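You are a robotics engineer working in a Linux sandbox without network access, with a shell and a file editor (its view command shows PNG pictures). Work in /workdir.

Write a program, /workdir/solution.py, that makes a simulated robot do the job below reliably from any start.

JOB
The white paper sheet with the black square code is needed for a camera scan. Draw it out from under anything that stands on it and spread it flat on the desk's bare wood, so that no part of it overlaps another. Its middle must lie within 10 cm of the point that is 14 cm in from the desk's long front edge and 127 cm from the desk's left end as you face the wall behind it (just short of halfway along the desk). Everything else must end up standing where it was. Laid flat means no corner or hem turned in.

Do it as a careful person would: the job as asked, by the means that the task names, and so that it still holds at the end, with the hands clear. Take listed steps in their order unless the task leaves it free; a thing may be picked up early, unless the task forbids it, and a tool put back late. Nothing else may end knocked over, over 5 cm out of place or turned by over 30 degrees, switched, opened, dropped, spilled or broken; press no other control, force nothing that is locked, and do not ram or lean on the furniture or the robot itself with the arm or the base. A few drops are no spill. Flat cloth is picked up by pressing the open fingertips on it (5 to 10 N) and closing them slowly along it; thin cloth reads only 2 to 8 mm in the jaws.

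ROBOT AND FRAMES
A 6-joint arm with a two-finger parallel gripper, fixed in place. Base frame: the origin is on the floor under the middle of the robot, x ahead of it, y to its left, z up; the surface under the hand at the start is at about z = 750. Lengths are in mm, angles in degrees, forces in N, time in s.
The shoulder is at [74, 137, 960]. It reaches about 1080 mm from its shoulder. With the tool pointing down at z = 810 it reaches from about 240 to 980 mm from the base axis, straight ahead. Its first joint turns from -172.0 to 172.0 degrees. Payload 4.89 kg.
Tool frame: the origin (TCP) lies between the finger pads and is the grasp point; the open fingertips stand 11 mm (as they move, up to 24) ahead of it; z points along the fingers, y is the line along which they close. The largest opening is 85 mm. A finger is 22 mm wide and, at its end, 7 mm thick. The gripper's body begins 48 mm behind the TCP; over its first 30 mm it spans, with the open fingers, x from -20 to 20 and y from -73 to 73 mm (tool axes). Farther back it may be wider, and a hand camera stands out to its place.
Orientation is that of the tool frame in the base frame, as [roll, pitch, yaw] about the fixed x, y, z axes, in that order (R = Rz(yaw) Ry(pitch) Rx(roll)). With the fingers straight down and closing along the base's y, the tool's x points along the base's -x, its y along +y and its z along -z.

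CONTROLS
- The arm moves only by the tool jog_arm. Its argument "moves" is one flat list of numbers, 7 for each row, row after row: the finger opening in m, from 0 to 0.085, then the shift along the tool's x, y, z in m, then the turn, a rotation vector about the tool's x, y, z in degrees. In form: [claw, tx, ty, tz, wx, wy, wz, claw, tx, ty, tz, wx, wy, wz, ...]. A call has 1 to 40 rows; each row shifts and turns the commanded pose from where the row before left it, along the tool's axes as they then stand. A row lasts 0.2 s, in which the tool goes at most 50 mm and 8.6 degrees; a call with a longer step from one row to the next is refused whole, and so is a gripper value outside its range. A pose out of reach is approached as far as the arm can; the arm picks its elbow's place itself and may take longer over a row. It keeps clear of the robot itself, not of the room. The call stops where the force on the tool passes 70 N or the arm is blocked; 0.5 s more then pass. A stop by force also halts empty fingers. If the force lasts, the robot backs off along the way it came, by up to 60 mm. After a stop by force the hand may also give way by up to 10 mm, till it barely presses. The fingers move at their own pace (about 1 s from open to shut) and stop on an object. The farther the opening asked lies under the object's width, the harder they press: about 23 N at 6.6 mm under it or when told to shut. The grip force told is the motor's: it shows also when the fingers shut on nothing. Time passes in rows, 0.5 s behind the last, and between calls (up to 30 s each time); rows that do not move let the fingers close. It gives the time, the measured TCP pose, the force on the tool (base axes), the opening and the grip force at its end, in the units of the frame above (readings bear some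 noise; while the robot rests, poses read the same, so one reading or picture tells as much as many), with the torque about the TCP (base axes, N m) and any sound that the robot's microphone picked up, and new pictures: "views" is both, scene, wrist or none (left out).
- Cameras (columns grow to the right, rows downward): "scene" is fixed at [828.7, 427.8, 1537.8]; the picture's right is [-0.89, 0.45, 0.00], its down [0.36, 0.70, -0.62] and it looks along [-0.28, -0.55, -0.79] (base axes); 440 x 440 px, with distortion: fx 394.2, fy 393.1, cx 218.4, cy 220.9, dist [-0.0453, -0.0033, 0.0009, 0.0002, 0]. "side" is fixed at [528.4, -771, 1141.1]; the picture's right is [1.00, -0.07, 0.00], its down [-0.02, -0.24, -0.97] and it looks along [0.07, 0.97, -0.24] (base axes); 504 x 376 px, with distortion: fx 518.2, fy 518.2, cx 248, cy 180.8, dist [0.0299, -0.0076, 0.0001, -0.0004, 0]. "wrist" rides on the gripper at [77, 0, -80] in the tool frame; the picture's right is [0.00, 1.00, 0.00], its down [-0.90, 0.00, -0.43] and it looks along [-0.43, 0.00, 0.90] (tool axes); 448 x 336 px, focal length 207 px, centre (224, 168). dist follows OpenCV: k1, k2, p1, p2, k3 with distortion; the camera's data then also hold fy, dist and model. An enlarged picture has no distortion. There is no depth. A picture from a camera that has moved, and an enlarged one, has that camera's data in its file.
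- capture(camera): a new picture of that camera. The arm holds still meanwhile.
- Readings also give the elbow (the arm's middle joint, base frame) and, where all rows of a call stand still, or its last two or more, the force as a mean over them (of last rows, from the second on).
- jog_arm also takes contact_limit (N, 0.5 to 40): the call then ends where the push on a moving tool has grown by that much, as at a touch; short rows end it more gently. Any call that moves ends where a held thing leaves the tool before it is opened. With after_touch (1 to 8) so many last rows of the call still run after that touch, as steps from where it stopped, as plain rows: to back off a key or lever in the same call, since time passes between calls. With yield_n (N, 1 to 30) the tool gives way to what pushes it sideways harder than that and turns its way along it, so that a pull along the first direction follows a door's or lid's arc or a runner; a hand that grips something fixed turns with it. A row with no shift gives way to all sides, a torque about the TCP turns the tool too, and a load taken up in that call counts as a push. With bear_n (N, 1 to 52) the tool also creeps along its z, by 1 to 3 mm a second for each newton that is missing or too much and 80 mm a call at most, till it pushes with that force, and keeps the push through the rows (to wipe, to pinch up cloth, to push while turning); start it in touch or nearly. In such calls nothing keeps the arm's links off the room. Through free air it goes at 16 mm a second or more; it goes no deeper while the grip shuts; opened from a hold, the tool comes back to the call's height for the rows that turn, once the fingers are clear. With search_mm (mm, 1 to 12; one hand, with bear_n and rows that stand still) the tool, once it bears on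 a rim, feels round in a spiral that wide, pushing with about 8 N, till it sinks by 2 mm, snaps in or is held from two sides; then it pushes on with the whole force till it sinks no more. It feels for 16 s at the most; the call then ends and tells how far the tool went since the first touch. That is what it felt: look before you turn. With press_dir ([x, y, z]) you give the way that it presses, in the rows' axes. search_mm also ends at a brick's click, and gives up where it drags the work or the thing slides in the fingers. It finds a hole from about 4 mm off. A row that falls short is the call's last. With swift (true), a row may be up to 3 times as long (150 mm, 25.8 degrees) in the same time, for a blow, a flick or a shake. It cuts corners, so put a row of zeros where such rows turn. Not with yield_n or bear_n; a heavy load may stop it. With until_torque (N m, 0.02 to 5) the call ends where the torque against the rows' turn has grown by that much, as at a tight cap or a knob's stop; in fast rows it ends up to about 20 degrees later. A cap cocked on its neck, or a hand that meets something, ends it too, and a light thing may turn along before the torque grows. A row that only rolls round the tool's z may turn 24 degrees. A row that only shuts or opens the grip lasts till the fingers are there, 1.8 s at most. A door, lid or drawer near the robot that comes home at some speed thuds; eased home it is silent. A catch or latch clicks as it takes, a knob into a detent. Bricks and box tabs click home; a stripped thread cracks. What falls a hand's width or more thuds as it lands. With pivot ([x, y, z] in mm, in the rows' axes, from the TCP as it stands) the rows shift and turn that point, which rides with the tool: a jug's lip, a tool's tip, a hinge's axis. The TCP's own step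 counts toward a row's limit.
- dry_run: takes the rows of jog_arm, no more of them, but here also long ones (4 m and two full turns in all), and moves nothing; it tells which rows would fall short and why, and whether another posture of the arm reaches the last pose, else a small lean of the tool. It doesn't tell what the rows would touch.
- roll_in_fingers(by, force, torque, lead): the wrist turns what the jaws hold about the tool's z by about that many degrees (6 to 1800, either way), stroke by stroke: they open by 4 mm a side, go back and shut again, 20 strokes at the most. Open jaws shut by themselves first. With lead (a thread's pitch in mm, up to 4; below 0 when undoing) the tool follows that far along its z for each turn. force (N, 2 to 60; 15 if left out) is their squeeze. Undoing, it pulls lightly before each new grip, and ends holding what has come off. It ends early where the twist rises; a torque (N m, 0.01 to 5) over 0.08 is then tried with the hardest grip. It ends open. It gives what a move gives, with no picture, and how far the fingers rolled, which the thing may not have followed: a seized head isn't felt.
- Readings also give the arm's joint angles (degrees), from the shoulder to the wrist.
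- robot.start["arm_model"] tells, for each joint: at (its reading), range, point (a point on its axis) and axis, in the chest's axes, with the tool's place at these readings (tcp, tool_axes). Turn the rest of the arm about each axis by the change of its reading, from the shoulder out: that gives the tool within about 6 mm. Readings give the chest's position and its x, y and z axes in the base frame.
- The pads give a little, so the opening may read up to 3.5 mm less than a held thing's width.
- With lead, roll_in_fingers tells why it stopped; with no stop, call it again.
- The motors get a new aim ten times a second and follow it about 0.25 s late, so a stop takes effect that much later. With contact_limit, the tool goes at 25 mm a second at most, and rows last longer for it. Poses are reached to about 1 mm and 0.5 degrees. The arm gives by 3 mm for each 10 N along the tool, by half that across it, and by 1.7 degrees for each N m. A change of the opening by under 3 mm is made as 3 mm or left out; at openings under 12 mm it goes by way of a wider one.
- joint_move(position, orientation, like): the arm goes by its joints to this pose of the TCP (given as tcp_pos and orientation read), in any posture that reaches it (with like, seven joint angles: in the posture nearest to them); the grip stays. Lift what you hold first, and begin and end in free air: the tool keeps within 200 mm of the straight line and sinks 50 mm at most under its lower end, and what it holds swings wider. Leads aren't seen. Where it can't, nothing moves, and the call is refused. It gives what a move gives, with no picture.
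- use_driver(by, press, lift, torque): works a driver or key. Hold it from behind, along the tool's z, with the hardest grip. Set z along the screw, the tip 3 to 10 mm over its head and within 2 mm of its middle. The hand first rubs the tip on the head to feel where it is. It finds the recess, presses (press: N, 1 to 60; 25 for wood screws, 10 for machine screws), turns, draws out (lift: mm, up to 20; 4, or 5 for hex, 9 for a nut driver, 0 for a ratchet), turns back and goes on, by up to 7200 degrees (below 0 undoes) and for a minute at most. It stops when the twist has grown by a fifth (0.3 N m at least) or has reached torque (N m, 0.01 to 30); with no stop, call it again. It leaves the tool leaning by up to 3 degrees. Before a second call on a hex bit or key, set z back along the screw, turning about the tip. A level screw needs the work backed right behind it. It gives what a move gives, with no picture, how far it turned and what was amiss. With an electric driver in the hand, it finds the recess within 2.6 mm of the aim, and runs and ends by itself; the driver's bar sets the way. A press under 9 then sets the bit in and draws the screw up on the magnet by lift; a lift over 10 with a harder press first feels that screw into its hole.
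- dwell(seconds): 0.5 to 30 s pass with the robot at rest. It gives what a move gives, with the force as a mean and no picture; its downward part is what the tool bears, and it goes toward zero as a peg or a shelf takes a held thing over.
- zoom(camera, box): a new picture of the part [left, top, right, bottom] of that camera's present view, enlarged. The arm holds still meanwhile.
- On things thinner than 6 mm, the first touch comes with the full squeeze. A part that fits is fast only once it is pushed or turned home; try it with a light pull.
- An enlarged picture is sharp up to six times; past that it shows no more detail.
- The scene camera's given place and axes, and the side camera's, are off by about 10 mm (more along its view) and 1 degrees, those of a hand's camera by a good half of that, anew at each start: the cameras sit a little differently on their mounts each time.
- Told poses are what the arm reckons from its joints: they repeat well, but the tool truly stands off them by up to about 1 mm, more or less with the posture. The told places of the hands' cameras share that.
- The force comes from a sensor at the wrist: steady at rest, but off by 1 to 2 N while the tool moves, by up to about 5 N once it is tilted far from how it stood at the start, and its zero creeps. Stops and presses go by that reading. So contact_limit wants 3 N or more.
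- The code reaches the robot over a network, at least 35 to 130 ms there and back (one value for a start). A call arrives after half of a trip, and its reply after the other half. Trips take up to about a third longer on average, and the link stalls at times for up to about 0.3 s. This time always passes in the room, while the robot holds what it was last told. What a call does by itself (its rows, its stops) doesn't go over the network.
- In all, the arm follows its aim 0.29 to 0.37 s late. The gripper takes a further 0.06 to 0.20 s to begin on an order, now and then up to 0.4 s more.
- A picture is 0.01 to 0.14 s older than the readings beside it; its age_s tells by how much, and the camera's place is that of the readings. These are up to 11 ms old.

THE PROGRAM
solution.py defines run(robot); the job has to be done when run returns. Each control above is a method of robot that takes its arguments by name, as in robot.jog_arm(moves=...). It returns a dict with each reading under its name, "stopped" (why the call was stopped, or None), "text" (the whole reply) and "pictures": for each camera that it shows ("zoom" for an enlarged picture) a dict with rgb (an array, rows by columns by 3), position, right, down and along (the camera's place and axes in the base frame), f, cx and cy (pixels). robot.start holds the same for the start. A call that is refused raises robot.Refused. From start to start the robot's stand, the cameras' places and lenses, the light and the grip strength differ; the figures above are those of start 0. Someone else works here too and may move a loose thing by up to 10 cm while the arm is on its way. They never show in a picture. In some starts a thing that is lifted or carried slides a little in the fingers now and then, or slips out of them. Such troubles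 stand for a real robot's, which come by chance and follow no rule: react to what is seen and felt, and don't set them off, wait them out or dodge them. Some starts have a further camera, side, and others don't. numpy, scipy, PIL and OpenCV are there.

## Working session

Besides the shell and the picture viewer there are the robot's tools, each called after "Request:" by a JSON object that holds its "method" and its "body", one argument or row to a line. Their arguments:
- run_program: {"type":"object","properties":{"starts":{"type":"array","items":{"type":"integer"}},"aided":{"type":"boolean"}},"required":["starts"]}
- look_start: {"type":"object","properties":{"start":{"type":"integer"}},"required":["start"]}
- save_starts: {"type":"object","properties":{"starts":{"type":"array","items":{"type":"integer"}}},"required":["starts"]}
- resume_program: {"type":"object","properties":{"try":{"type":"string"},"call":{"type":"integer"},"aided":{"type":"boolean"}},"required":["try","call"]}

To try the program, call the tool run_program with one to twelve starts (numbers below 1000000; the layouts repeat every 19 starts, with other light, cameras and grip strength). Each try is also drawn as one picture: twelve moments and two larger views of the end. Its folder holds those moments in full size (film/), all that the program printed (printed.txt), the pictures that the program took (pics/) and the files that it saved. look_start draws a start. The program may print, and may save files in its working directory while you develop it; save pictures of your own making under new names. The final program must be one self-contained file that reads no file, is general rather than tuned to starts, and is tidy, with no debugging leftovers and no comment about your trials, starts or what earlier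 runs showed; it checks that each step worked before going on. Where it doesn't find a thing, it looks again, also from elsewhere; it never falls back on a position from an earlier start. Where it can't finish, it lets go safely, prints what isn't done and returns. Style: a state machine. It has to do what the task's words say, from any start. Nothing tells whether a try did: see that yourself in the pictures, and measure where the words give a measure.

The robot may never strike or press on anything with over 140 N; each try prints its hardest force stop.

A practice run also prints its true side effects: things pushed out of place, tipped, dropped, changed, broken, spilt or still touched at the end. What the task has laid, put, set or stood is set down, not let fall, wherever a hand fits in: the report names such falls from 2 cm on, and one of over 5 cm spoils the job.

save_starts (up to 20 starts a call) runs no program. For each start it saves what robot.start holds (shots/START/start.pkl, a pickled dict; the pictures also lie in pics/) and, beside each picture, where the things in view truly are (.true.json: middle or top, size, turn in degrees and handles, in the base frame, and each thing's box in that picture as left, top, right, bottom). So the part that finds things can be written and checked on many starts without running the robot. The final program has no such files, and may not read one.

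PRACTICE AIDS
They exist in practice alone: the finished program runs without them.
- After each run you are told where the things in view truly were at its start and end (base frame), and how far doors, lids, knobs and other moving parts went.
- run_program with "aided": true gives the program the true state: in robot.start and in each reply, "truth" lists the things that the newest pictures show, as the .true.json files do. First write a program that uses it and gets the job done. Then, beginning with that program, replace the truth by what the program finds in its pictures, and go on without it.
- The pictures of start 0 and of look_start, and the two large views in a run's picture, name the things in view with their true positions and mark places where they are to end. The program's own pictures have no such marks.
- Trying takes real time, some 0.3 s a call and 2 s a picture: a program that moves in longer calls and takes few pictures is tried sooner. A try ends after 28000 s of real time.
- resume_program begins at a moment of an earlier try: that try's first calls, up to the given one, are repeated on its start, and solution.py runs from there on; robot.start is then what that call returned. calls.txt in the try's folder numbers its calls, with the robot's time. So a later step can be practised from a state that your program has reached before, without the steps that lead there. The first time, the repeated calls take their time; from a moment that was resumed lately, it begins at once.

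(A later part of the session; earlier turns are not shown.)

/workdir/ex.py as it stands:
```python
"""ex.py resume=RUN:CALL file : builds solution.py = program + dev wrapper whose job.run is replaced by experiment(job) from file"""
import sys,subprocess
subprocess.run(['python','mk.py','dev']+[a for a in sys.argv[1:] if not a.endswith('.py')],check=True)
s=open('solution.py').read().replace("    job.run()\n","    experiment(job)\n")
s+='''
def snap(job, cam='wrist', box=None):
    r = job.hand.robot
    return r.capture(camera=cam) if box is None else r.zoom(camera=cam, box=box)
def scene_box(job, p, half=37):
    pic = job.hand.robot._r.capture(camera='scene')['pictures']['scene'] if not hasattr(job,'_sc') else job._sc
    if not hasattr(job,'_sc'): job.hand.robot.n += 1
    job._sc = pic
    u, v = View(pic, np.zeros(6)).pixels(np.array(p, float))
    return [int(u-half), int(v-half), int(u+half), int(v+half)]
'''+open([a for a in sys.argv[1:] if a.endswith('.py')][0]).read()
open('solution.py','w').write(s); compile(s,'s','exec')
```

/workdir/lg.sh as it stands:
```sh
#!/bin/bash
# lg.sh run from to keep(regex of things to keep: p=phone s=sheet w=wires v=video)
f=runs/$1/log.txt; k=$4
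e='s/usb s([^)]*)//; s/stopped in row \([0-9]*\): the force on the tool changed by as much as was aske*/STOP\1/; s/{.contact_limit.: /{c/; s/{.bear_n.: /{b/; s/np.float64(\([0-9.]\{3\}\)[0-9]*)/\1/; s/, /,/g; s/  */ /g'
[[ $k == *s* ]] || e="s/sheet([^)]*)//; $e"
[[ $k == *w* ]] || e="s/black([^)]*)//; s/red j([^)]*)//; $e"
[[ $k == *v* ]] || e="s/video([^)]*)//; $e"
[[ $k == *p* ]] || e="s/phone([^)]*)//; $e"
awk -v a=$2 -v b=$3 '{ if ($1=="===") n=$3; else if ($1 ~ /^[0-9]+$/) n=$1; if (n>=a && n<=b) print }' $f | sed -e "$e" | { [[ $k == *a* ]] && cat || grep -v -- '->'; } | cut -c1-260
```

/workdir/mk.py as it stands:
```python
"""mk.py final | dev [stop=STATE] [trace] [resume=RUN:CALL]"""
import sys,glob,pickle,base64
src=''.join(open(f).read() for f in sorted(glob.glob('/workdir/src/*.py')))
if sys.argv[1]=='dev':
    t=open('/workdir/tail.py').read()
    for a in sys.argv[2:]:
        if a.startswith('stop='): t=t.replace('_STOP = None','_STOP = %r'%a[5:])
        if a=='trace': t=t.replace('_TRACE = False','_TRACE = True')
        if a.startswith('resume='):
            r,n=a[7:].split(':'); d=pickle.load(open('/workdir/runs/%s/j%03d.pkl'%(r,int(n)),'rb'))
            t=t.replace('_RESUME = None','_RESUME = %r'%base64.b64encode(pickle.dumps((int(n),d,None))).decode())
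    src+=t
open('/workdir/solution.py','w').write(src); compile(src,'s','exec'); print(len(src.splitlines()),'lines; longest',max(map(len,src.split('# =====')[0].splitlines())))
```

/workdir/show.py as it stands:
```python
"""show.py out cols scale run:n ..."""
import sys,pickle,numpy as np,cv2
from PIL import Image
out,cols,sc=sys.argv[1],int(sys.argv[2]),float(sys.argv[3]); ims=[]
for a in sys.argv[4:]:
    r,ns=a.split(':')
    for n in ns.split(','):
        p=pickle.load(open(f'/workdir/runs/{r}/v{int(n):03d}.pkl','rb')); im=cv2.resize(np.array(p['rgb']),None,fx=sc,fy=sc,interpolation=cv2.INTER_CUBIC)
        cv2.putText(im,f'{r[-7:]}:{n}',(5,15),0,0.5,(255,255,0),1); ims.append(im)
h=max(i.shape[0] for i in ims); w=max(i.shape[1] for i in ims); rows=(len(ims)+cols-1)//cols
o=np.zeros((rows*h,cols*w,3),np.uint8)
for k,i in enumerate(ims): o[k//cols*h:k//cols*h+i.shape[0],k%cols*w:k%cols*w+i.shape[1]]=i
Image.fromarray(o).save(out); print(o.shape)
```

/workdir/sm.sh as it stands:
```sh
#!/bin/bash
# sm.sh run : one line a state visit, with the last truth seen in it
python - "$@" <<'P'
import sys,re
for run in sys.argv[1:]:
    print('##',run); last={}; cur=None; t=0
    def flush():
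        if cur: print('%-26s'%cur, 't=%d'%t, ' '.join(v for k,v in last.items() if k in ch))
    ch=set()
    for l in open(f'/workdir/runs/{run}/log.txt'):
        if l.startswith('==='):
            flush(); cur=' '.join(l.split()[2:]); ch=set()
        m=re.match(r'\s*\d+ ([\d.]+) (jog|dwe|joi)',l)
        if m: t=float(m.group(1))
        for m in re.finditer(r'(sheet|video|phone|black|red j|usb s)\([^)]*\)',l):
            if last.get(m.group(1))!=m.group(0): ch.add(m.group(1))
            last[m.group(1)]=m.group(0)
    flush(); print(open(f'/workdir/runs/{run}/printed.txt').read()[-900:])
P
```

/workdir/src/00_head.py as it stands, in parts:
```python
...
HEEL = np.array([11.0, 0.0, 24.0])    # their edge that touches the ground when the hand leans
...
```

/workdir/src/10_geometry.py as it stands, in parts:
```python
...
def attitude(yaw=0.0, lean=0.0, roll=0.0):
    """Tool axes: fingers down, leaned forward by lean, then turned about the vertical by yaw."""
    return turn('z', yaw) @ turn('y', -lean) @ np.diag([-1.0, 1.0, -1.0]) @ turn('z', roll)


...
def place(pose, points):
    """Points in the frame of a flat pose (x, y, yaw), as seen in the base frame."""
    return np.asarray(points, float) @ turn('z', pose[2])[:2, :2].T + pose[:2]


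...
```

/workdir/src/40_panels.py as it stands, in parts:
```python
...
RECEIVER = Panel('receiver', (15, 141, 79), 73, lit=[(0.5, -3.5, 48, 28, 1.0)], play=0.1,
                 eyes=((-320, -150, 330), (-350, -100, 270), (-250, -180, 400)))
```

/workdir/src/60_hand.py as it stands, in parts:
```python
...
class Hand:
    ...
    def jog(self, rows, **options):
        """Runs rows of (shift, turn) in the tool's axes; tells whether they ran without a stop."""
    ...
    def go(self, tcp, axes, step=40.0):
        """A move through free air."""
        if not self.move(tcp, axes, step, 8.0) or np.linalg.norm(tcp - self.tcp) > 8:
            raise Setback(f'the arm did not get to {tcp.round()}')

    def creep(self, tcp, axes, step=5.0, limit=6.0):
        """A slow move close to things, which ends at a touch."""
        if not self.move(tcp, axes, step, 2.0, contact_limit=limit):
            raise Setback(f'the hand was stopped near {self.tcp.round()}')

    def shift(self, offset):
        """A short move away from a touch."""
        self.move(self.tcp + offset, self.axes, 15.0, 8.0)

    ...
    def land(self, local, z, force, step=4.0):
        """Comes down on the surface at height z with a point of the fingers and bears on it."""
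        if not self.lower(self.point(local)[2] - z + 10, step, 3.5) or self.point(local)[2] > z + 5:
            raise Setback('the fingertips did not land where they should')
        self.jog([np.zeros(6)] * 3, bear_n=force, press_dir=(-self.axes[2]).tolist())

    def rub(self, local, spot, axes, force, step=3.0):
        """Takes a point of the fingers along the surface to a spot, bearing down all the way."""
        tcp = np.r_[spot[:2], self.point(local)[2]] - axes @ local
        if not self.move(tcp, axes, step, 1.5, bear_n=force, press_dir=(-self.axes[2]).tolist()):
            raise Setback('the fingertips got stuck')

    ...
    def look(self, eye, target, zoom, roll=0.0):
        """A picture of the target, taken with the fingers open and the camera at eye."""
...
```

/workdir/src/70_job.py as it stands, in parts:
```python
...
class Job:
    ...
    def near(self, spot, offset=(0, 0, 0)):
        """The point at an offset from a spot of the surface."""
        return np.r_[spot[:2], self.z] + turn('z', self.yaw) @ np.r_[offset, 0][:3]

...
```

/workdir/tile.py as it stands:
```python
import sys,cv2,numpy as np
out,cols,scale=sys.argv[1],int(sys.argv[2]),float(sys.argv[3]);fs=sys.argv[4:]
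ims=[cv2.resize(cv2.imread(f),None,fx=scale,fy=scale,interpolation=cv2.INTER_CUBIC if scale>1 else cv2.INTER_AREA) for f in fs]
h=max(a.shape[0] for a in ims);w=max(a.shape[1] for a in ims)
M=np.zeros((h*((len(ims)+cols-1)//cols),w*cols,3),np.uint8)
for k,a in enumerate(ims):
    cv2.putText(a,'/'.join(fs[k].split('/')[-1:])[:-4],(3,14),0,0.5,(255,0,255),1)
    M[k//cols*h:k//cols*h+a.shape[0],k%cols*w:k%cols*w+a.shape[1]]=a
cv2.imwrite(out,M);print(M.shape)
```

```bash
cd /workdir; ./lg.sh 035_start8 224 254 p | cut -c1-200; for s in 5 7; do echo "# $s"; grep -n "phone" runs/035_start$s/log.txt | grep -v -- "->" | grep "op 7[0-9]" | sed 's/sheet([^)]*)//; s/video([^)]*)//; s/black([^)]*)//; s/red j([^)]*)//; s/usb s([^)]*)//; s/stopped in row \([0-9]*\).*was ask[a-z]*/STOP\1/; s/{.contact_limit.: /{c/; s/, /,/g; s/  */ /g' | awk '{print $1,$4,$7,$10,$11,$12,$13,$14,$15,$16}'; done
```

```text
224 392.6 jog [499.6,-310.6,878.4] [-179.4,-78.0,-4.9] F [1.9,-0.7,0.3] op 85.3 0.1 
225 zoom phone(697,-325,825 y-4 t77)
226 394.6 jog [583.9,-317.2,831.7] [-179.2,-78.0,-5.1] F [0.5,-0.3,0.2] op 85.3 0.0 
227 zoom phone(697,-325,825 y-4 t77)
228 400.4 jog [691.2,-325.0,809.8] [178.4,-77.8,-2.7] F [1.3,-1.0,0.4] op 85.3 0.0 {c6.0} phone(697,-325,825 y-4 t77)
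229 401.4 dwe [691.2,-325.1,809.8] [178.3,-77.8,-2.7] F [1.1,-0.8,0.5] op 85.3 0.1 
230 402.7 jog [691.0,-325.0,809.9] [178.4,-77.8,-2.7] F [0.7,-0.2,0.7] op 72.0 40.5 
231 403.9 jog [695.3,-324.7,819.3] [-179.8,-78.4,-4.6] F [0.4,-0.9,-2.2] op 72.0 40.7 {c5.0} phone(701,-325,834 y-4 t77)
232 405.0 dwe [695.3,-324.8,819.3] [-179.8,-78.4,-4.5] F [0.5,-0.9,-2.2] op 72.0 41.3 
233 409.0 jog [697.9,-244.7,819.7] [-179.2,-77.9,-5.1] F [1.5,-1.4,-1.4] op 72.0 40.7 {c5.0} phone(704,-245,835 y-4 t77)
234 410.1 dwe [697.8,-244.8,819.6] [-179.2,-77.9,-5.1] F [1.5,-1.3,-1.7] op 72.0 41.4 
235 414.2 jog [701.8,-165.6,820.3] [-179.4,-77.9,-4.4] F [1.9,-1.2,-1.8] op 72.0 40.6 {c5.0} phone(708,-166,836 y-3 t77)
236 415.2 dwe [701.7,-165.6,820.3] [-179.3,-77.9,-4.5] F [1.8,-1.2,-1.8] op 72.0 40.8 
237 419.3 jog [706.0,-83.8,820.3] [-179.9,-78.4,-3.9] F [1.0,-1.4,-1.4] op 72.0 40.3 {c5.0} phone(712,-84,836 y-4 t77) 
238 420.3 dwe [706.0,-83.9,820.3] [-180.0,-78.4,-3.9] F [1.1,-1.7,-1.2] op 72.0 41.3 
239 424.2 jog [710.3,-4.1,820.9] [178.4,-77.7,-2.3] F [0.2,-1.2,-0.8] op 72.0 41.1 {c5.0} phone(717,-4,836 y-4 t77) 
240 425.2 dwe [710.3,-4.0,820.7] [178.4,-77.7,-2.3] F [0.4,-0.8,-0.7] op 72.0 40.4 
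241 428.9 jog [782.5,-3.9,820.3] [-179.3,-77.8,-4.5] F [0.5,-0.6,-1.7] op 72.0 40.3 {c5.0} phone(789,-4,836 y-4 t77) 
242 430.0 dwe [782.6,-4.0,820.1] [-179.3,-77.8,-4.5] F [0.5,-1.0,-1.8] op 72.0 40.9 
243 433.6 jog [856.5,-4.5,820.0] [-179.9,-78.3,-3.9] F [0.7,-1.0,-1.6] op 72.0 40.8 {c5.0} phone(863,-5,835 y-3 t77) 
244 434.7 dwe [856.4,-4.6,819.5] [-180.0,-78.3,-3.9] F [0.1,-0.8,-1.6] op 72.0 40.5 
245 438.4 jog [928.0,-5.2,819.7] [-178.9,-77.8,-4.9] F [-0.5,-2.9,0.2] op 72.0 40.7 {c5.0} phone(934,-6,835 y-3 t77) 
246 439.4 dwe [928.0,-5.1,819.6] [-179.0,-77.9,-4.8] F [0.0,-2.9,0.2] op 72.0 40.4 
247 440.5 dwe [928.1,-5.0,819.6] [-179.0,-77.9,-4.9] F [0.3,-2.6,0.2] op 72.0 40.4 
248 441.7 jog [928.1,-4.9,819.6] [-178.9,-77.9,-4.9] F [0.7,-1.1,0.5] op 85.3 0.3 
249 443.6 jog [851.0,0.5,836.5] [-179.0,-77.9,-4.8] F [1.5,-0.8,-0.2] op 85.3 0.0 
250 445.3 jog [738.2,7.1,879.0] [178.8,-77.8,-2.7] F [1.5,-0.6,0.3] op 85.3 0.1 
=== call 250 RETURN_PHONE
251 446.1 jog [738.4,7.2,878.7] [-179.5,-78.5,-4.3] F [1.1,-0.6,0.3] op 85.3 0.0 
252 zoom phone(832,1,757 y-4 t180) 
253 448.6 jog [619.4,-128.6,1004.1] [-179.5,-59.8,-0.4] F [1.3,-1.6,0.6] op 85.3 0.1 
254 452.2 joi [478.9,-129.5,1053.1] [179.9,0.0,179.7] F [-0.1,0.5,-0.2] op 85.3 0.0 
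# 5
47: jog F 72.0 35.4 {c5.0} phone(933,-26,838 y-3 t77) 
49: jog F 72.0 35.6 {c5.0} phone(933,-7,839 y-3 t77) 
51: jog F 72.0 35.8 {c5.0} phone(859,-6,839 y-3 t77) 
53: jog F 72.0 36.0 {c5.0} phone(787,-7,839 y-3 t77) 
55: jog F 72.0 36.1 {c5.0} phone(714,-7,838 y-3 t77) 
57: jog F 72.0 35.6 {c5.0} phone(710,-88,839 y-3 t77) 
59: jog F 72.0 35.4 {c5.0} phone(706,-167,839 y-3 t77) 
61: jog F 72.0 35.5 {c5.0} phone(702,-247,839 y-3 t76) 
63: jog F 72.0 36.3 {c5.0} phone(701,-327,839 y-3 t77) 
66: jog F 72.0 35.8 {c3.0} STOP9 phone(701,-327,825 y-2 t77)
233:191 [700.7,-327.8,819.5] [-2.9,-0.4,-2.7] 35.6 {c5.0} phone(704,-328,837 y-3 t77)  
235:193 [701.6,-281.3,820.5] [-2.9,1.0,-0.2] 35.6 {c5.0} STOP12 phone(706,-281,825 y-4 t77) 
251:207 [705.5,-281.0,819.7] [-2.7,-0.7,-3.1] 35.7 {c5.0} phone(709,-281,837 y-4 t77)  
253:209 [707.3,-211.9,818.7] [-2.5,-0.6,-2.9] 36.2 {c5.0} phone(710,-212,836 y-4 t77)  
255:211 [706.3,-144.8,820.0] [-2.8,-0.4,-2.6] 36.3 {c5.0} phone(710,-145,838 y-4 t77)  
257:213 [709.4,-76.8,819.4] [-2.8,-0.3,-2.5] 35.6 {c5.0} phone(712,-77,834 y-3 t76)  
259:215 [709.9,-6.3,818.8] [-2.5,-0.6,-2.9] 35.3 {c5.0} phone(713,-6,834 y-3 t76)  
261:217 [781.8,-6.1,818.4] [-3.0,-0.2,-2.1] 36.3 {c5.0} phone(785,-6,833 y-3 t76)  
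263:219 [855.7,-7.1,819.6] [-3.1,-0.5,-2.3] 35.7 {c5.0} phone(859,-7,834 y-2 t76)  
265:221 [927.3,-7.1,819.6] [-3.2,-0.2,-2.9] 36.0 {c5.0} phone(931,-7,832 y-3 t75)  
267:223 [928.1,-21.7,819.5] [-2.7,-0.1,-2.8] 36.2 {c5.0} phone(932,-21,832 y-2 t75)  
270:226 [928.2,-21.7,817.4] [-2.7,0.0,-0.7] 36.2 {c3.0} STOP4 phone(932,-21,829 y-2 t75) 
# 7
47: jog F 72.1 27.3 {c5.0} phone(933,-78,838 y-3 t77) 
49: jog F 72.1 26.7 {c5.0} phone(931,-57,839 y-3 t77) 
51: jog F 72.4 26.9 {c5.0} STOP15 phone(862,-57,828 y0 t77)
67: jog F 72.1 26.8 {c5.0} phone(865,-58,840 y1 t77) 
69: jog F 72.1 26.5 {c5.0} phone(792,-58,841 y-1 t76) 
71: jog F 72.1 26.9 {c5.0} phone(718,-58,840 y-3 t77) 
73: jog F 72.1 26.9 {c5.0} phone(713,-138,840 y-3 t77) 
75: jog F 72.1 26.5 {c5.0} phone(711,-217,841 y-2 t77) 
77: jog F 72.1 27.0 {c5.0} phone(706,-298,841 y-2 t77) 
79: jog F 72.1 26.5 {c5.0} phone(702,-376,841 y-2 t76) 
82: jog F 72.1 27.0 {c3.0} STOP11 phone(702,-376,825 y-2 t77)
253:209 [697.2,-377.6,819.9] [-4.6,2.4,-1.3] 26.8 {c5.0} phone(704,-378,836 y-3 t77)  
255:211 [701.2,-297.7,820.3] [-4.3,1.7,-1.2] 26.8 {c5.0} phone(708,-298,836 y-3 t77)  
257:213 [702.6,-217.6,820.1] [-3.5,1.6,-1.7] 26.6 {c5.0} phone(710,-218,836 y-3 t77)  
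259:215 [706.3,-137.6,820.5] [-3.9,2.3,-1.1] 26.2 {c5.0} phone(713,-138,836 y-3 t77)  
261:217 [710.1,-58.2,819.9] [-3.9,2.0,-1.9] 26.6 {c5.0} phone(717,-58,836 y-3 t77)  
263:219 [780.6,-57.4,820.6] [-4.5,2.2,-0.5] 26.4 {c5.0} phone(788,-58,837 y-4 t76)  
265:221 [853.0,-56.6,820.7] [-4.3,2.3,-1.0] 26.9 {c5.0} phone(860,-57,836 y-4 t77)  
267:223 [923.5,-56.1,819.4] [-4.1,2.3,-1.3] 26.6 {c5.0} phone(930,-56,835 y-3 t77)  
269:225 [924.2,-71.7,819.7] [-4.6,2.7,-0.8] 26.7 {c5.0} phone(931,-72,835 y-3 t77)  
272:228 [924.1,-71.9,813.3] [-4.4,2.3,0.4] 27.0 {c3.0} STOP6 phone(931,-72,829 y-3 t77) 
```

```bash
cd /workdir; ls runs/035_start4/pics | grep png | sed -n 12,26p | tr '\n' ' '; echo; python - <<'P'
import json,glob
for r,lo,hi in (('035_start4',50,75),('035_start8',428,448)):
  for f in sorted(glob.glob(f'runs/{r}/pics/*.json')):
    d=json.load(open(f)); t=d.get('time')
    if t is None: print(d); break
    if lo<t<hi: print(f,t)
P
```

```text
026_zoom.png 028_zoom.png 030_zoom.png 033_zoom.png 038_zoom.png 040_zoom.png 041_wrist.png 045_wrist.png 048_wrist.png 050_wrist.png 053_wrist.png 061_zoom.png 066_zoom.png 068_zoom.png 071_zoom.png 
{'position': [1040.4, 411.5, 1359.8], 'right': [-0.7527, 0.6584, 0.0], 'down': [0.3916, 0.4477, -0.8039], 'along': [-0.5293, -0.605, -0.5948], 'f': 437.7, 'cx': 218.4, 'cy': 220.9, 'fy': 436.6, 'dist': [-0.0453, -0.0033, 0.0009, 0.0002, 0], 'model': 'radial', 'age_s': 0.076}
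{'position': [416.0, -479.8, 1550.2], 'right': [0.9371, -0.349, 0.0], 'down': [-0.2741, -0.7359, -0.6191], 'along': [0.2161, 0.5802, -0.7853], 'f': 445.5, 'cx': 218.4, 'cy': 220.9, 'fy': 444.3, 'dist': [-0.0453, -0.0033, 0.0009, 0.0002, 0], 'model': 'radial', 'age_s': 0.088}
```

```bash
cd /workdir; d=runs/035_start4/pics; python tile.py /tmp/a.png 3 1.0 $d/040_zoom.png $d/041_wrist.png $d/045_wrist.png $d/048_wrist.png $d/050_wrist.png $d/053_wrist.png; ls $d | sed -n 36,50p | tr '\n' ' '
```

```text
(672, 1344, 3)
041_wrist.png 045_wrist.json 045_wrist.png 048_wrist.json 048_wrist.png 050_wrist.json 050_wrist.png 053_wrist.json 053_wrist.png 061_zoom.json 061_zoom.png 066_zoom.json 066_zoom.png 068_zoom.json 068_zoom.png 
```

View /tmp/a.png

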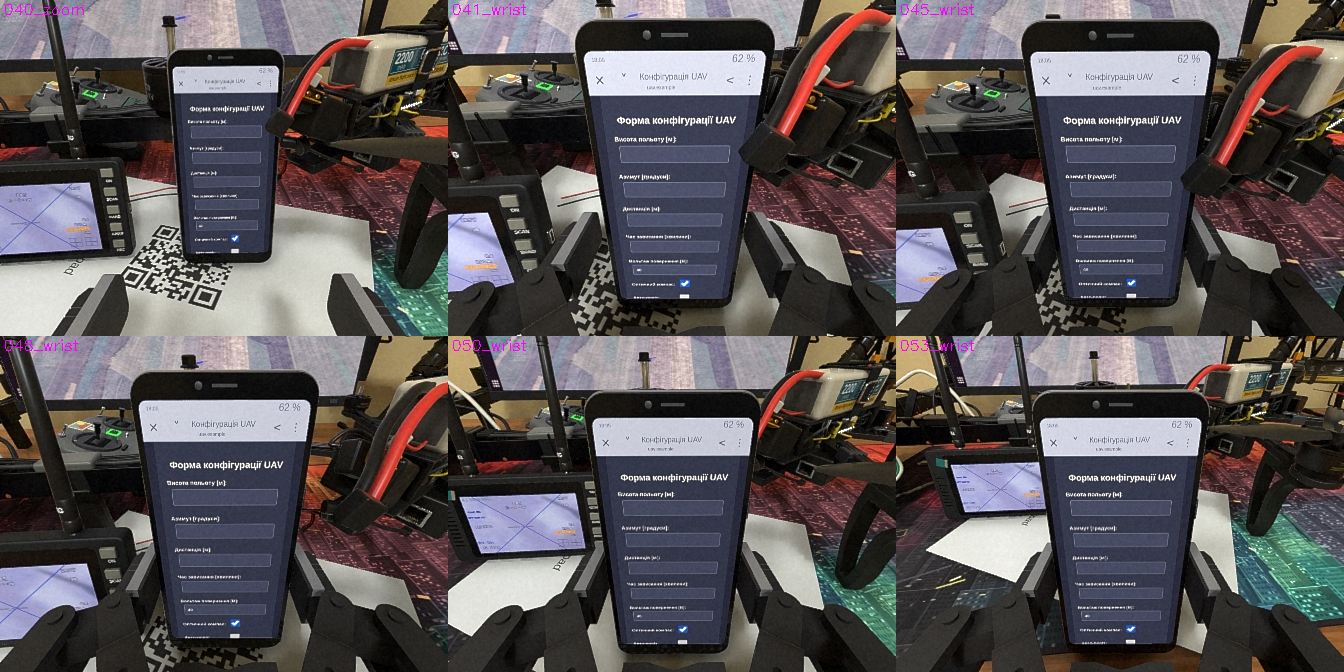

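```bash
cd /workdir; for s in 0 2 5 7 8; do ./sm.sh 035_start$s | grep -E "##|DRAW|FIND_W|RETURN_W|RETURN_REC|FREE" | sed 's/usb s([^)]*)//; s/phone([^)]*)//; s/  */ /g' | awk 'NF>3 || /##/' | cut -c1-190; done
```

```text
## 035_start0
62 DRAW_SHEET t=144 sheet(826,90,-12.3 top754 c0=754) video(828,201,793 y11 t73) black(914,119,754) red j(925,119,754) 
78 DRAW_SHEET t=159 sheet(783,71,-23.9 top754 c0=751) video(808,180,793 y-1 t73) black(876,82,754) red j(886,80,754)
91 RETURN_WIRES t=227 sheet(784,71,-23.9 top754 c0=752) black(1007,78,754) red j(1010,77,754)
124 RETURN_RECEIVER t=261 sheet(824,70,-24.1 top754 c0=753) video(937,173,793 y1 t81)
138 RETURN_RECEIVER t=263 video(936,173,793 y1 t81)
140 FREE_SHEET t=281 sheet(732,65,-27.3 top754 c0=750) video(852,162,793 y-7 t81)
149 RETURN_RECEIVER t=306 video(936,163,793 y1 t81)
## 035_start2
62 DRAW_SHEET t=138 sheet(803,33,-21.9 top760 c0=760) video(824,143,793 y1 t73) black(895,48,754) red j(906,46,754) 
78 DRAW_SHEET t=151 sheet(783,22,-24.1 top759 c0=758) video(807,131,793 y-1 t73) black(875,33,754) red j(886,30,754)
87 DRAW_SHEET t=153 sheet(783,22,-24.2 top760 c0=758)
91 RETURN_WIRES t=214 sheet(783,22,-24.2 top760 c0=758) video(808,131,793 y-1 t73) black(1004,29,754) red j(1006,27,754)
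122 RETURN_WIRES t=216 red j(1007,27,754)
124 RETURN_RECEIVER t=247 sheet(800,20,-24.4 top760 c0=759) video(940,124,793 y0 t78)
138 RETURN_RECEIVER t=249 sheet(800,20,-24.5 top760 c0=759)
140 FREE_SHEET t=266 sheet(713,20,-24.6 top758 c0=758) video(884,128,793 y-41 t78)
149 RETURN_RECEIVER t=271 sheet(713,20,-24.6 top758 c0=757)
167 RETURN_RECEIVER t=306 video(940,107,793 y1 t78)
## 035_start5
62 DRAW_SHEET t=142 sheet(826,40,-11.7 top754 c0=754) video(826,152,793 y11 t73) black(913,70,754) red j(924,70,754) 
78 DRAW_SHEET t=157 sheet(784,20,-23.8 top754 c0=753) video(808,129,793 y-1 t73) black(876,31,754) red j(887,28,754)
87 DRAW_SHEET t=158 sheet(784,20,-23.9 top754 c0=753)
91 RETURN_WIRES t=221 sheet(784,20,-23.9 top754 c0=753) video(809,129,793 y-1 t73) black(1008,31,758) red j(1007,25,754)
122 RETURN_WIRES t=223 black(1007,31,757) red j(1006,24,755)
124 RETURN_RECEIVER t=255 sheet(810,19,-23.9 top754 c0=753) video(939,121,793 y1 t74) black(1007,30,757)
138 RETURN_RECEIVER t=256 video(938,121,793 y1 t74)
140 FREE_SHEET t=274 sheet(722,17,-25.7 top754 c0=750) video(864,114,793 y-23 t73)
149 RETURN_RECEIVER t=296 sheet(722,17,-25.8 top754 c0=750) video(938,109,793 y1 t73) red j(1007,24,755)
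## 035_start7
76 DRAW_SHEET t=165 sheet(824,-12,-13.3 top756 c0=756) video(828,99,793 y9 t73) black(914,15,754) red j(925,14,754) 
92 DRAW_SHEET t=180 sheet(785,-29,-24.4 top754 c0=753) video(810,80,793 y-1 t73) black(878,-20,754) red j(890,-22,754)
101 DRAW_SHEET t=182 sheet(785,-29,-24.3 top754 c0=753)
109 RETURN_WIRES t=247 sheet(786,-29,-24.2 top754 c0=753) video(811,80,793 y-1 t73) black(1010,-23,755) red j(1024,-22,767)
140 RETURN_WIRES t=250 black(1002,-23,754) red j(976,-41,755)
142 RETURN_RECEIVER t=280 sheet(812,-30,-24.1 top754 c0=753) video(938,73,793 y1 t75) black(1003,-23,754)
156 RETURN_RECEIVER t=281 video(938,73,793 y1 t74)
158 FREE_SHEET t=299 sheet(724,-33,-25.5 top754 c0=750) video(861,65,793 y-20 t73) black(1002,-23,754)
167 RETURN_RECEIVER t=322 sheet(724,-33,-25.6 top754 c0=750) video(939,61,793 y1 t73) black(1003,-23,754)
## 035_start8
79 DRAW_SHEET t=160 sheet(806,36,-20.1 top757 c0=754) video(823,146,793 y3 t73) black(899,52,754) red j(909,51,754)
95 DRAW_SHEET t=174 sheet(786,23,-24.3 top757 c0=750) video(810,132,793 y-1 t73) black(879,33,754) red j(889,31,754)
104 DRAW_SHEET t=176 sheet(786,24,-24.2 top758 c0=752)
108 RETURN_WIRES t=239 sheet(786,23,-24.4 top758 c0=752) black(1006,30,757) red j(1007,25,754)
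139 RETURN_WIRES t=241 black(1006,29,757) red j(1006,25,754)
141 RETURN_RECEIVER t=271 sheet(808,22,-24.2 top761 c0=755) video(936,124,793 y1 t79)
157 FREE_SHEET t=290 sheet(721,20,-25.2 top758 c0=751) video(863,119,793 y-36 t79)
166 RETURN_RECEIVER t=314 sheet(763,36,-36.7 top759 c0=753) video(937,106,793 y1 t78)
180 RETURN_RECEIVER t=315 sheet(764,36,-36.6 top759 c0=753)
182 FREE_SHEET t=333 sheet(674,34,-45.3 top760 c0=751) video(893,116,793 y-34 t73)
191 RETURN_RECEIVER t=352 sheet(673,34,-45.5 top758 c0=751) video(940,103,793 y-2 t73) red j(1007,25,754)
```

```bash
cd /workdir; cat > rv.sh <<'E'
#!/bin/bash
# rv.sh run : receiver pushes
python - "$@" <<'P'
import sys,re
for run in sys.argv[1:]:
    print('##',run); on=False
    for l in open(f'/workdir/runs/{run}/log.txt'):
        if l.startswith('==='): on='RECEIVER' in l or 'FREE' in l; continue
        if on and ('contact_limit' in l or 'bear_n' in l):
            m=re.match(r'\s*(\d+) \S+ jog (\[.*?\]) \[.*?\] F (\[.*?\])',l); v=re.search(r'video\(.*?\)',l); s=re.search(r'sheet\((.*?) top',l)
            print(m.group(1),m.group(2).replace(' ',''),m.group(3).replace(' ',''),v and v.group(0)[5:],s and s.group(1),'STOP' if 'stopped' in l else '')
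P
E
chmod +x rv.sh; ./rv.sh 035_start0 035_start5 035_start2; grep -h "receiver stand" -r runs/035_start0/*.txt | head -3 | cut -c1-200; python - <<'P'
import pickle,glob
for f in sorted(glob.glob('/workdir/runs/019_start0/v*.pkl')):
    p=pickle.load(open(f,'rb'))
    ts=[t for t in p['truth'] if t['name'] in('video receiver','receiver stand','inner whip aerial')]
    if len(ts)==3:
        for t in ts: print(t)
        break
P
```

```text
## 035_start0
129 [756.0,180.4,779.1] [4.0,2.1,1.6] (808,180,793 y-1 t73) 784,71,-23.9 
130 [776.1,179.8,778.4] [2.9,2.1,1.5] (809,180,793 y-1 t73) 784,71,-23.9 
131 [797.8,177.0,778.6] [3.6,1.8,0.7] (830,178,793 y-1 t73) 784,72,-24.1 
132 [819.2,175.4,778.2] [2.6,1.9,1.3] (852,177,793 y1 t73) 784,72,-24.1 
133 [841.3,172.4,778.7] [2.3,1.9,1.1] (873,174,793 y1 t73) 799,70,-24.4 
134 [862.7,170.2,778.8] [3.0,2.2,1.5] (895,172,793 y1 t74) 812,68,-24.1 
135 [884.4,170.6,778.2] [3.1,2.2,1.2] (914,173,793 y1 t81) 823,69,-24.0 
136 [907.1,170.4,779.2] [3.5,1.8,1.7] (937,173,793 y1 t81) 824,70,-24.1 
145 [751.7,109.1,774.5] [0.4,0.4,0.9] (936,173,793 y1 t81) 824,70,-24.1 STOP
146 [751.8,109.1,774.4] [-2.3,0.4,11.0] (936,173,793 y1 t81) 824,70,-24.1 
147 [662.0,108.6,774.7] [4.0,0.1,9.8] (852,162,793 y-7 t81) 732,65,-27.3 
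156 [801.5,167.8,777.5] [3.8,1.7,1.4] (852,162,793 y-7 t81) 732,65,-27.3 
157 [821.8,166.3,779.0] [4.2,1.5,0.6] (852,162,793 y-7 t81) 732,65,-27.3 
158 [842.1,167.7,778.6] [3.5,1.6,1.3] (871,163,793 y-4 t81) 732,65,-27.3 
159 [863.6,169.4,778.9] [2.6,1.2,1.6] (893,163,793 y-1 t81) 732,65,-27.3 
160 [884.3,170.3,778.2] [2.3,1.2,1.4] (914,163,793 y1 t81) 732,65,-27.3 
161 [906.4,170.6,778.7] [1.5,2.3,2.1] (936,163,793 y1 t81) 732,65,-27.3 
## 035_start5
129 [756.8,128.5,778.0] [-1.9,-0.1,-1.1] (809,129,793 y-1 t73) 784,20,-23.9 
130 [776.7,128.3,778.2] [-2.1,-0.2,-1.2] (809,129,793 y-1 t73) 784,20,-23.9 
131 [798.0,126.6,778.6] [-2.5,0.1,-0.5] (831,128,793 y0 t73) 784,20,-24.0 
132 [819.8,124.0,777.7] [-2.0,-0.2,-1.4] (853,126,793 y0 t73) 784,20,-24.0 
133 [841.7,122.1,777.5] [-2.4,-0.1,-1.3] (874,124,793 y1 t73) 791,20,-24.2 
134 [862.9,119.9,778.4] [-1.9,-0.6,-1.2] (895,122,793 y1 t73) 804,18,-24.1 
135 [884.1,119.7,777.8] [-2.1,-0.4,-0.9] (917,122,793 y1 t74) 810,19,-23.9 
136 [906.4,118.9,778.6] [-2.2,-0.1,-1.2] (939,121,793 y1 t74) 810,19,-23.9 
145 [746.9,58.7,774.9] [-0.5,0.3,1.3] (938,121,793 y1 t74) 810,19,-23.9 STOP
146 [747.0,58.7,774.8] [-3.0,0.2,9.4] (938,121,793 y1 t74) 810,19,-23.9 
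147 [659.6,59.1,774.8] [3.4,0.4,10.0] (864,114,793 y-23 t73) 722,17,-25.7 
154 [815.2,133.4,778.3] [-0.9,-1.2,-1.2] (863,114,793 y-23 t73) 722,17,-25.7 
155 [833.2,125.6,778.4] [-1.1,-1.3,-2.0] (864,114,793 y-23 t73) 722,17,-25.7 
156 [850.5,124.0,777.7] [-1.7,-0.9,-0.6] (881,111,793 y-14 t73) 722,17,-25.7 
157 [868.3,121.5,779.3] [-3.7,-0.6,1.0] (900,109,793 y-5 t73) 722,17,-25.8 
158 [887.4,119.0,777.9] [-3.1,0.3,0.6] (920,109,793 y1 t73) 722,17,-25.8 
159 [905.1,119.7,778.5] [-3.8,-0.3,0.1] (938,109,793 y1 t73) 722,17,-25.8 
## 035_start2
129 [758.2,129.0,779.9] [0.5,1.1,0.4] (808,131,793 y-1 t73) 783,22,-24.2 
130 [777.9,129.4,778.9] [-0.3,1.0,0.6] (810,131,793 y-1 t73) 783,22,-24.2 
131 [799.9,127.1,779.1] [-0.4,1.5,0.2] (832,129,793 y-1 t73) 783,22,-24.2 
132 [822.3,125.2,779.7] [0.4,1.7,0.0] (855,127,793 y-1 t73) 786,22,-24.4 
133 [842.9,122.6,778.9] [0.0,1.2,0.3] (873,126,793 y1 t78) 794,21,-24.3 
134 [864.8,120.6,779.2] [-0.4,1.7,0.7] (895,124,793 y1 t78) 800,20,-24.4 
135 [887.4,120.2,780.0] [0.3,1.5,0.4] (918,124,793 y1 t78) 800,20,-24.5 
136 [909.3,120.7,778.8] [0.5,0.8,0.6] (940,124,793 y0 t78) 800,20,-24.4 
145 [747.7,61.3,775.2] [-0.5,0.6,0.6] (940,124,793 y0 t78) 800,20,-24.4 STOP
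146 [747.8,61.2,775.1] [-1.5,2.1,10.3] (940,124,793 y0 t78) 800,20,-24.3 
147 [660.1,60.8,775.1] [3.4,0.0,9.1] (884,128,793 y-41 t78) 713,20,-24.6 
172 [847.0,162.5,779.4] [1.0,0.6,-0.2] (884,128,793 y-41 t78) 713,20,-24.6 
173 [863.7,149.3,780.2] [-0.4,1.0,0.9] (885,128,793 y-40 t78) 713,20,-24.6 
174 [875.0,134.2,779.3] [-0.7,1.8,1.7] (903,115,793 y-25 t78) 713,20,-24.6 
175 [891.0,120.6,779.9] [-0.7,2.1,1.2] (925,108,793 y-8 t78) 713,20,-24.6 
176 [909.3,119.9,779.3] [-0.6,1.7,0.9] (940,107,793 y1 t78) 713,20,-24.6 
```

```bash
cd /workdir; grep "video" runs/035_start0/log.txt | awk '$1>160' | sed 's/sheet([^)]*)//; s/black([^)]*)//; s/red j([^)]*)//; s/usb s([^)]*)//; s/stopped in row \([0-9]*\).*was ask[a-z]*/STOP\1/; s/{.contact_limit.: /{c/; s/, /,/g; s/  */ /g' | cut -c1-170 | tail -12; cat > e1.py <<'P'
def experiment(job):
    hand = job.hand
    hand.look(job.near(job.home[RECEIVER], (-150, -260, 200)), job.near(job.home[RECEIVER], (20, 0, 30)), 2.5)
P
ls runs/035_start0/j16*; python ex.py trace resume=035_start0:163 e1.py
```

```text
236 zoom phone(932,28,828 y-3 t77) video(930,163,792 y2 t90) 
238 zoom phone(932,28,828 y-3 t77) video(930,163,792 y2 t90)
240 zoom phone(932,28,828 y-3 t77) video(930,163,792 y2 t90)
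242 zoom phone(932,28,828 y-3 t77) video(930,163,792 y2 t90) 
244 zoom phone(932,28,828 y-3 t77) video(930,163,792 y2 t90)
246 zoom phone(932,28,828 y-3 t77) video(930,163,792 y2 t90)
248 zoom phone(932,28,828 y-3 t77) video(930,163,792 y2 t90) 
250 zoom phone(932,28,828 y-3 t77) video(930,163,792 y2 t90)
252 zoom phone(932,28,828 y-3 t77) video(930,163,792 y2 t90)
254 zoom phone(932,28,828 y-3 t77) video(930,163,792 y2 t90) 
256 zoom phone(932,28,828 y-3 t77) video(930,163,792 y2 t90)
258 zoom phone(932,28,828 y-3 t77) video(930,163,792 y2 t90)
runs/035_start0/j163.pkl
runs/035_start0/j165.pkl
runs/035_start0/j167.pkl
1157 lines; longest 113
```

Request:
{"method": "resume_program", "body": {
  "try": "035_start0",
  "call": 163,
  "aided": true
}}

```text
start 0: the program ran to its end; ended at 309 s after 3 calls; force stops 0; side effects: phone was pushed out of place; receiver stand was changed; picture: runs/036_start0/film.png
truly, at the start (base frame, mm): marker sheet middle [917.0, 63.0, 753.0], its own corners [[877.0, 240.0, 753.0], [763.0, -34.0, 753.0], [957.0, -115.0, 753.0], [1071.0, 159.0, 754.0]], 100% lying open; desk front strip top [600.0, -320.0, 750.0], turned -90.0 degrees; lock nut middle [857.0, -106.0, 877.0], turned -90.0 degrees; aisle side propeller middle [851.0, -90.0, 870.0], turned -90.0 degrees; aisle side small motor middle [857.0, -106.0, 857.0], turned to 0.0 degrees (shut 0.0, open 360.0); propeller nut middle [659.0, 397.0, 907.0], turned -90.0 degrees; aisle side heavy motor middle [659.0, 397.0, 860.0], turned to -0.0 degrees (shut 0.0, open 360.0); phone middle [930.0, 24.0, 828.0], turned -93.0 degrees; inner whip aerial middle [962.0, 131.0, 875.0], turned to -0.0 degrees (shut 0.0, open 75.0); outer whip aerial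 middle [961.0, 207.0, 877.0], turned to -0.0 degrees (shut 0.0, open 75.0); video receiver middle [938.0, 172.0, 793.0], turned -89.0 degrees; usb stick middle [844.0, 294.0, 758.0], turned -4.0 degrees; phone stand middle [965.0, 22.0, 784.0], turned to 44.0 degrees (shut 0.0, open 44.0); propeller nut middle [1035.0, 64.0, 911.0], turned -90.0 degrees; inner heavy motor middle [1035.0, 64.0, 864.0], turned to -0.0 degrees (shut 0.0, open 360.0); cream flight battery middle [984.0, -91.0, 881.0], turned -90.0 degrees
truly, at the end (base frame, mm): marker sheet middle [733.0, 65.0, 751.0], its own corners [[707.0, 245.0, 750.0], [571.0, -19.0, 750.0], [758.0, -115.0, 751.0], [894.0, 149.0, 753.0]], 100% lying open; desk front strip top [600.0, -320.0, 750.0], turned -90.0 degrees; lock nut middle [856.0, -106.0, 877.0], turned -90.0 degrees; aisle side propeller middle [850.0, -90.0, 870.0], turned -90.0 degrees; aisle side small motor middle [856.0, -106.0, 857.0], turned to -0.0 degrees (shut 0.0, open 360.0); inner whip aerial middle [949.0, 122.0, 877.0], turned to -0.2 degrees (shut 0.0, open 75.0); receiver power button middle [934.0, 101.0, 825.0], slid to -0.0 (shut 0.0, open 1.0); receiver search button middle [932.0, 101.0, 811.0], slid to -0.0 (shut 0.0, open 1.0); receiver band button middle [930.0, 101.0, 797.0], slid to -0.0 (shut 0.0, open 1.0); propeller nut middle [1034.0, 64.0, 911.0], turned -90.0 degrees; receiver channel button middle [927.0, 101.0, 783.0], slid to -0.0 (shut 0.0, open 1.0); cream flight battery middle [984.0, -90.0, 881.0], turned -90.0 degrees; receiver record button middle [925.0, 101.0, 769.0], slid to -0.0 (shut 0.0, open 1.0); inner heavy motor middle [1034.0, 64.0, 864.0], turned to 0.0 degrees (shut 0.0, open 360.0); battery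 strap middle [1008.0, -134.0, 901.0], turned to -0.0 degrees (shut 0.0, open 150.0); outer whip aerial middle [947.0, 199.0, 879.0], turned to -0.2 degrees (shut 0.0, open 75.0)
truly, parts that move: aisle side small motor turns from 0 (shut) to 360 (open) degrees: 0 at the start, 0 to 0 on the way, -0 at the end; aisle side heavy motor turns from 0 (shut) to 360 (open) degrees: -0 at the start, -0 to -0 on the way, 0 at the end; inner whip aerial turns from 0 (shut) to 75 (open) degrees: -0 at the start, -0.2 to -0 on the way, -0.2 at the end; outer whip aerial turns from 0 (shut) to 75 (open) degrees: -0 at the start, -0.2 to -0 on the way, -0.2 at the end; phone stand turns from 0 (shut) to 44 (open) degrees: 44 at the start, 43.7 to 44 on the way, 43.9 at the end; inner heavy motor turns from 0 (shut) to 360 (open) degrees: -0 at the start, -0 to -0 on the way, 0 at the end; battery strap turns from 0 (shut) to 150 (open) degrees: -0 at the start, -0 to -0 on the way, -0 at the end; outer small motor turns from 0 (shut) to 360 (open) degrees: -0 at the start, -0 to -0 on the way, -0 at the end
```

```bash
cd /workdir; ls runs/036_start0/*.pkl; python show.py /tmp/a.png 1 2.2 036_start0:166; python - <<'P'
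import pickle,glob,json
seen=set()
for f in sorted(glob.glob('/workdir/runs/03[0-6]_start*/v*.pkl')):
    p=pickle.load(open(f,'rb'))
    d={t['name']:t for t in p['truth']}
    if 'receiver stand' in d and 'video receiver' in d:
        k=d['video receiver'].get('tilt')
        if k not in seen:
            seen.add(k); print(f[-22:],d['video receiver'],d['receiver stand'])
P
```

```text
runs/036_start0/v166.pkl
(739, 986, 3)
ns/030_start1/v092.pkl {'name': 'video receiver', 'centre': [810.0, 81.0, 793.0], 'size': [141.0, 79.0, 15.0], 'yaw': -91.0, 'tilt': 73, 'foot_top_z': [753.0, 833.0]} {'name': 'receiver stand', 'centre': [850.0, 80.0, 770.0], 'handles': [[860.0, 80.0, 759.0]], 'moves': 'turns', 'axis': [-0.02, -1.0, 0.0], 'pivot': [822.0, 80.0, 802.0], 'now': 58.0, 'shut_open': [0.0, 58.0]}
ns/031_start3/v150.pkl {'name': 'video receiver', 'centre': [854.0, 161.0, 793.0], 'size': [141.0, 79.0, 15.0], 'yaw': -92.0, 'tilt': 77, 'foot_top_z': [753.0, 834.0]} {'name': 'receiver stand', 'centre': [892.0, 159.0, 771.0], 'handles': [[902.0, 159.0, 759.0]], 'moves': 'turns', 'axis': [-0.03, -1.0, 0.0], 'pivot': [865.0, 160.0, 803.0], 'now': 52.6, 'shut_open': [0.0, 58.0]}
ns/035_start2/v151.pkl {'name': 'video receiver', 'centre': [884.0, 128.0, 793.0], 'size': [141.0, 79.0, 15.0], 'yaw': -131.0, 'tilt': 78, 'foot_top_z': [753.0, 834.0]} {'name': 'receiver stand', 'centre': [913.0, 104.0, 771.0], 'handles': [[920.0, 97.0, 759.0]], 'moves': 'turns', 'axis': [-0.65, -0.76, 0.0], 'pivot': [893.0, 121.0, 803.0], 'now': 51.1, 'shut_open': [0.0, 58.0]}
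```

View /tmp/a.png

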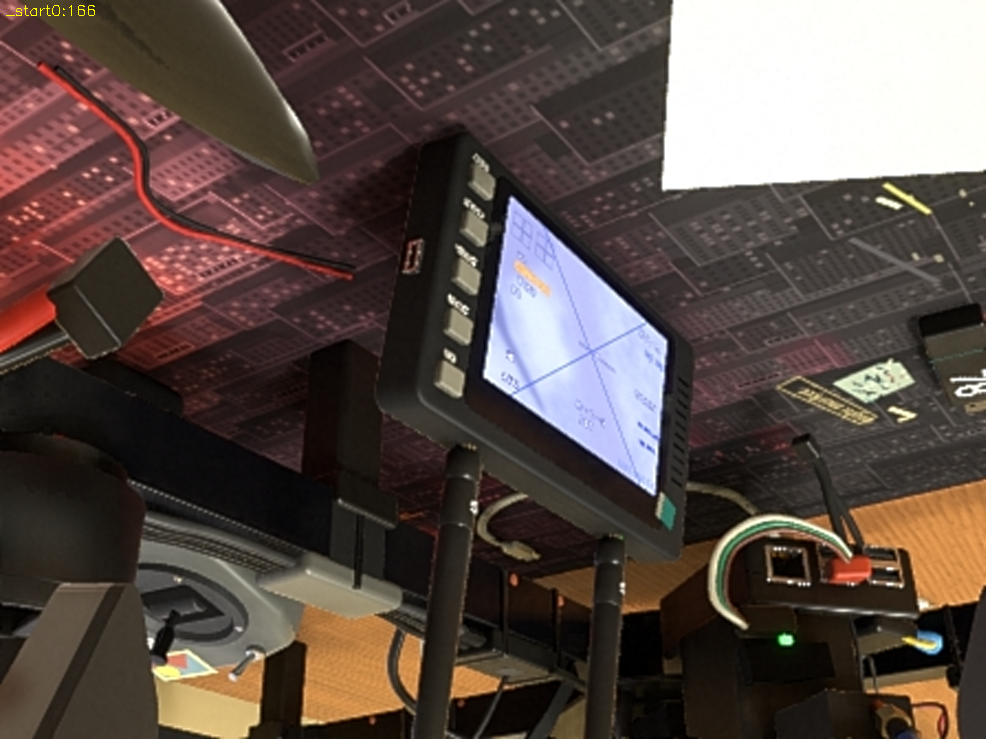

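```bash
cd /workdir; cat > e1.py <<'P'
def experiment(job):
    hand = job.hand
    pose = np.r_[936, 163, 1.0]
    axes = attitude(pose[2], 58)
    hand.claw = 14.0
    def heel(ahead, up): return np.r_[place(pose, (ahead, -3)), job.z + 81 + up]
    hand.go(heel(-130, 110) + [0, -70, 0] - axes @ HEEL, axes)
    hand.go(heel(-45, 25) - axes @ HEEL, axes, 25)
    hand.creep(heel(5, 10) - axes @ HEEL, axes)
    hand.land(HEEL, job.z + 81, 6.0, step=2.0)
    hand.jog([np.zeros(6)] * 4, bear_n=12, press_dir=(-hand.axes[2]).tolist())
    for a in (9, 13, 17, 21):
        hand.rub(HEEL, heel(a, 0), axes, 12.0, step=1.0)
    hand.shift([0, 0, 12]); snap(job)
    hand.go(heel(-130, 110) + [0, -70, 0] - axes @ HEEL, axes); snap(job)
P
python ex.py trace resume=035_start0:163 e1.py
```

```text
1157 lines; longest 113
```

Request:
{"method": "resume_program", "body": {
  "try": "035_start0",
  "call": 163,
  "aided": true
}}

```text
start 0: the program ran to its end; ended at 329 s after 15 calls; force stops 0; side effects: phone was pushed out of place; picture: runs/037_start0/film.png
truly, at the start (base frame, mm): marker sheet middle [917.0, 63.0, 753.0], its own corners [[877.0, 240.0, 753.0], [763.0, -34.0, 753.0], [957.0, -115.0, 753.0], [1071.0, 159.0, 754.0]], 100% lying open; desk front strip top [600.0, -320.0, 750.0], turned -90.0 degrees; lock nut middle [857.0, -106.0, 877.0], turned -90.0 degrees; aisle side propeller middle [851.0, -90.0, 870.0], turned -90.0 degrees; aisle side small motor middle [857.0, -106.0, 857.0], turned to 0.0 degrees (shut 0.0, open 360.0); propeller nut middle [659.0, 397.0, 907.0], turned -90.0 degrees; aisle side heavy motor middle [659.0, 397.0, 860.0], turned to -0.0 degrees (shut 0.0, open 360.0); phone middle [930.0, 24.0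, 828.0], turned -93.0 degrees; inner whip aerial middle [962.0, 131.0, 875.0], turned to -0.0 degrees (shut 0.0, open 75.0); outer whip aerial middle [961.0, 207.0, 877.0], turned to -0.0 degrees (shut 0.0, open 75.0); video receiver middle [938.0, 172.0, 793.0], turned -89.0 degrees; usb stick middle [844.0, 294.0, 758.0], turned -4.0 degrees; phone stand middle [965.0, 22.0, 784.0], turned to 44.0 degrees (shut 0.0, open 44.0); propeller nut middle [1035.0, 64.0, 911.0], turned -90.0 degrees; inner heavy motor middle [1035.0, 64.0, 864.0], turned to -0.0 degrees (shut 0.0, open 360.0); cream flight battery middle [984.0, -91.0, 881.0], turned -90.0 degrees
truly, at the end (base frame, mm): marker sheet middle [733.0, 65.0, 751.0], its own corners [[707.0, 245.0, 750.0], [571.0, -19.0, 750.0], [758.0, -115.0, 751.0], [894.0, 149.0, 753.0]], 100% lying open; desk front strip top [600.0, -320.0, 750.0], turned -90.0 degrees; inner whip aerial middle [966.0, 122.0, 874.0], turned to -0.2 degrees (shut 0.0, open 75.0); receiver power button middle [944.0, 102.0, 825.0], slid to -0.0 (shut 0.0, open 1.0); receiver search button middle [940.0, 102.0, 811.0], slid to -0.0 (shut 0.0, open 1.0); lock nut middle [856.0, -106.0, 877.0], turned -90.0 degrees; receiver band button middle [936.0, 101.0, 798.0], slid to -0.0 (shut 0.0, open 1.0); aisle side propeller middle [850.0, -90.0, 870.0], turned -90.0 degrees; outer whip aerial middle [964.0, 199.0, 877.0], turned to -0.3 degrees (shut 0.0, open 75.0); receiver channel button middle [931.0, 101.0, 784.0], slid to -0.0 (shut 0.0, open 1.0); aisle side small motor middle [856.0, -106.0, 857.0], turned to -0.0 degrees (shut 0.0, open 360.0); receiver record button middle [927.0, 101.0, 770.0], slid to -0.0 (shut 0.0, open 1.0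); video receiver middle [942.0, 163.0, 793.0], turned -89.0 degrees; propeller nut middle [1034.0, 64.0, 911.0], turned -90.0 degrees; inner heavy motor middle [1034.0, 64.0, 864.0], turned to 0.0 degrees (shut 0.0, open 360.0); receiver stand middle [982.0, 164.0, 770.0], turned to 58.0 degrees (shut 0.0, open 58.0)
truly, parts that move: aisle side small motor turns from 0 (shut) to 360 (open) degrees: 0 at the start, 0 to 0 on the way, -0 at the end; aisle side heavy motor turns from 0 (shut) to 360 (open) degrees: -0 at the start, -0 to -0 on the way, -0 at the end; inner whip aerial turns from 0 (shut) to 75 (open) degrees: -0 at the start, -0.2 to -0 on the way, -0.2 at the end; outer whip aerial turns from 0 (shut) to 75 (open) degrees: -0 at the start, -0.3 to -0 on the way, -0.3 at the end; phone stand turns from 0 (shut) to 44 (open) degrees: 44 at the start, 44 to 44 on the way, 44 at the end; inner heavy motor turns from 0 (shut) to 360 (open) degrees: -0 at the start, -0 to -0 on the way, 0 at the end; receiver record button slides from 0 (shut) to 1 (open) mm: -0 at the start, -0 to -0 on the way, -0 at the end; receiver stand turns from 0 (shut) to 58 (open) degrees: 47.5 at the start, 47.5 to 58 on the way, 58 at the end
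```

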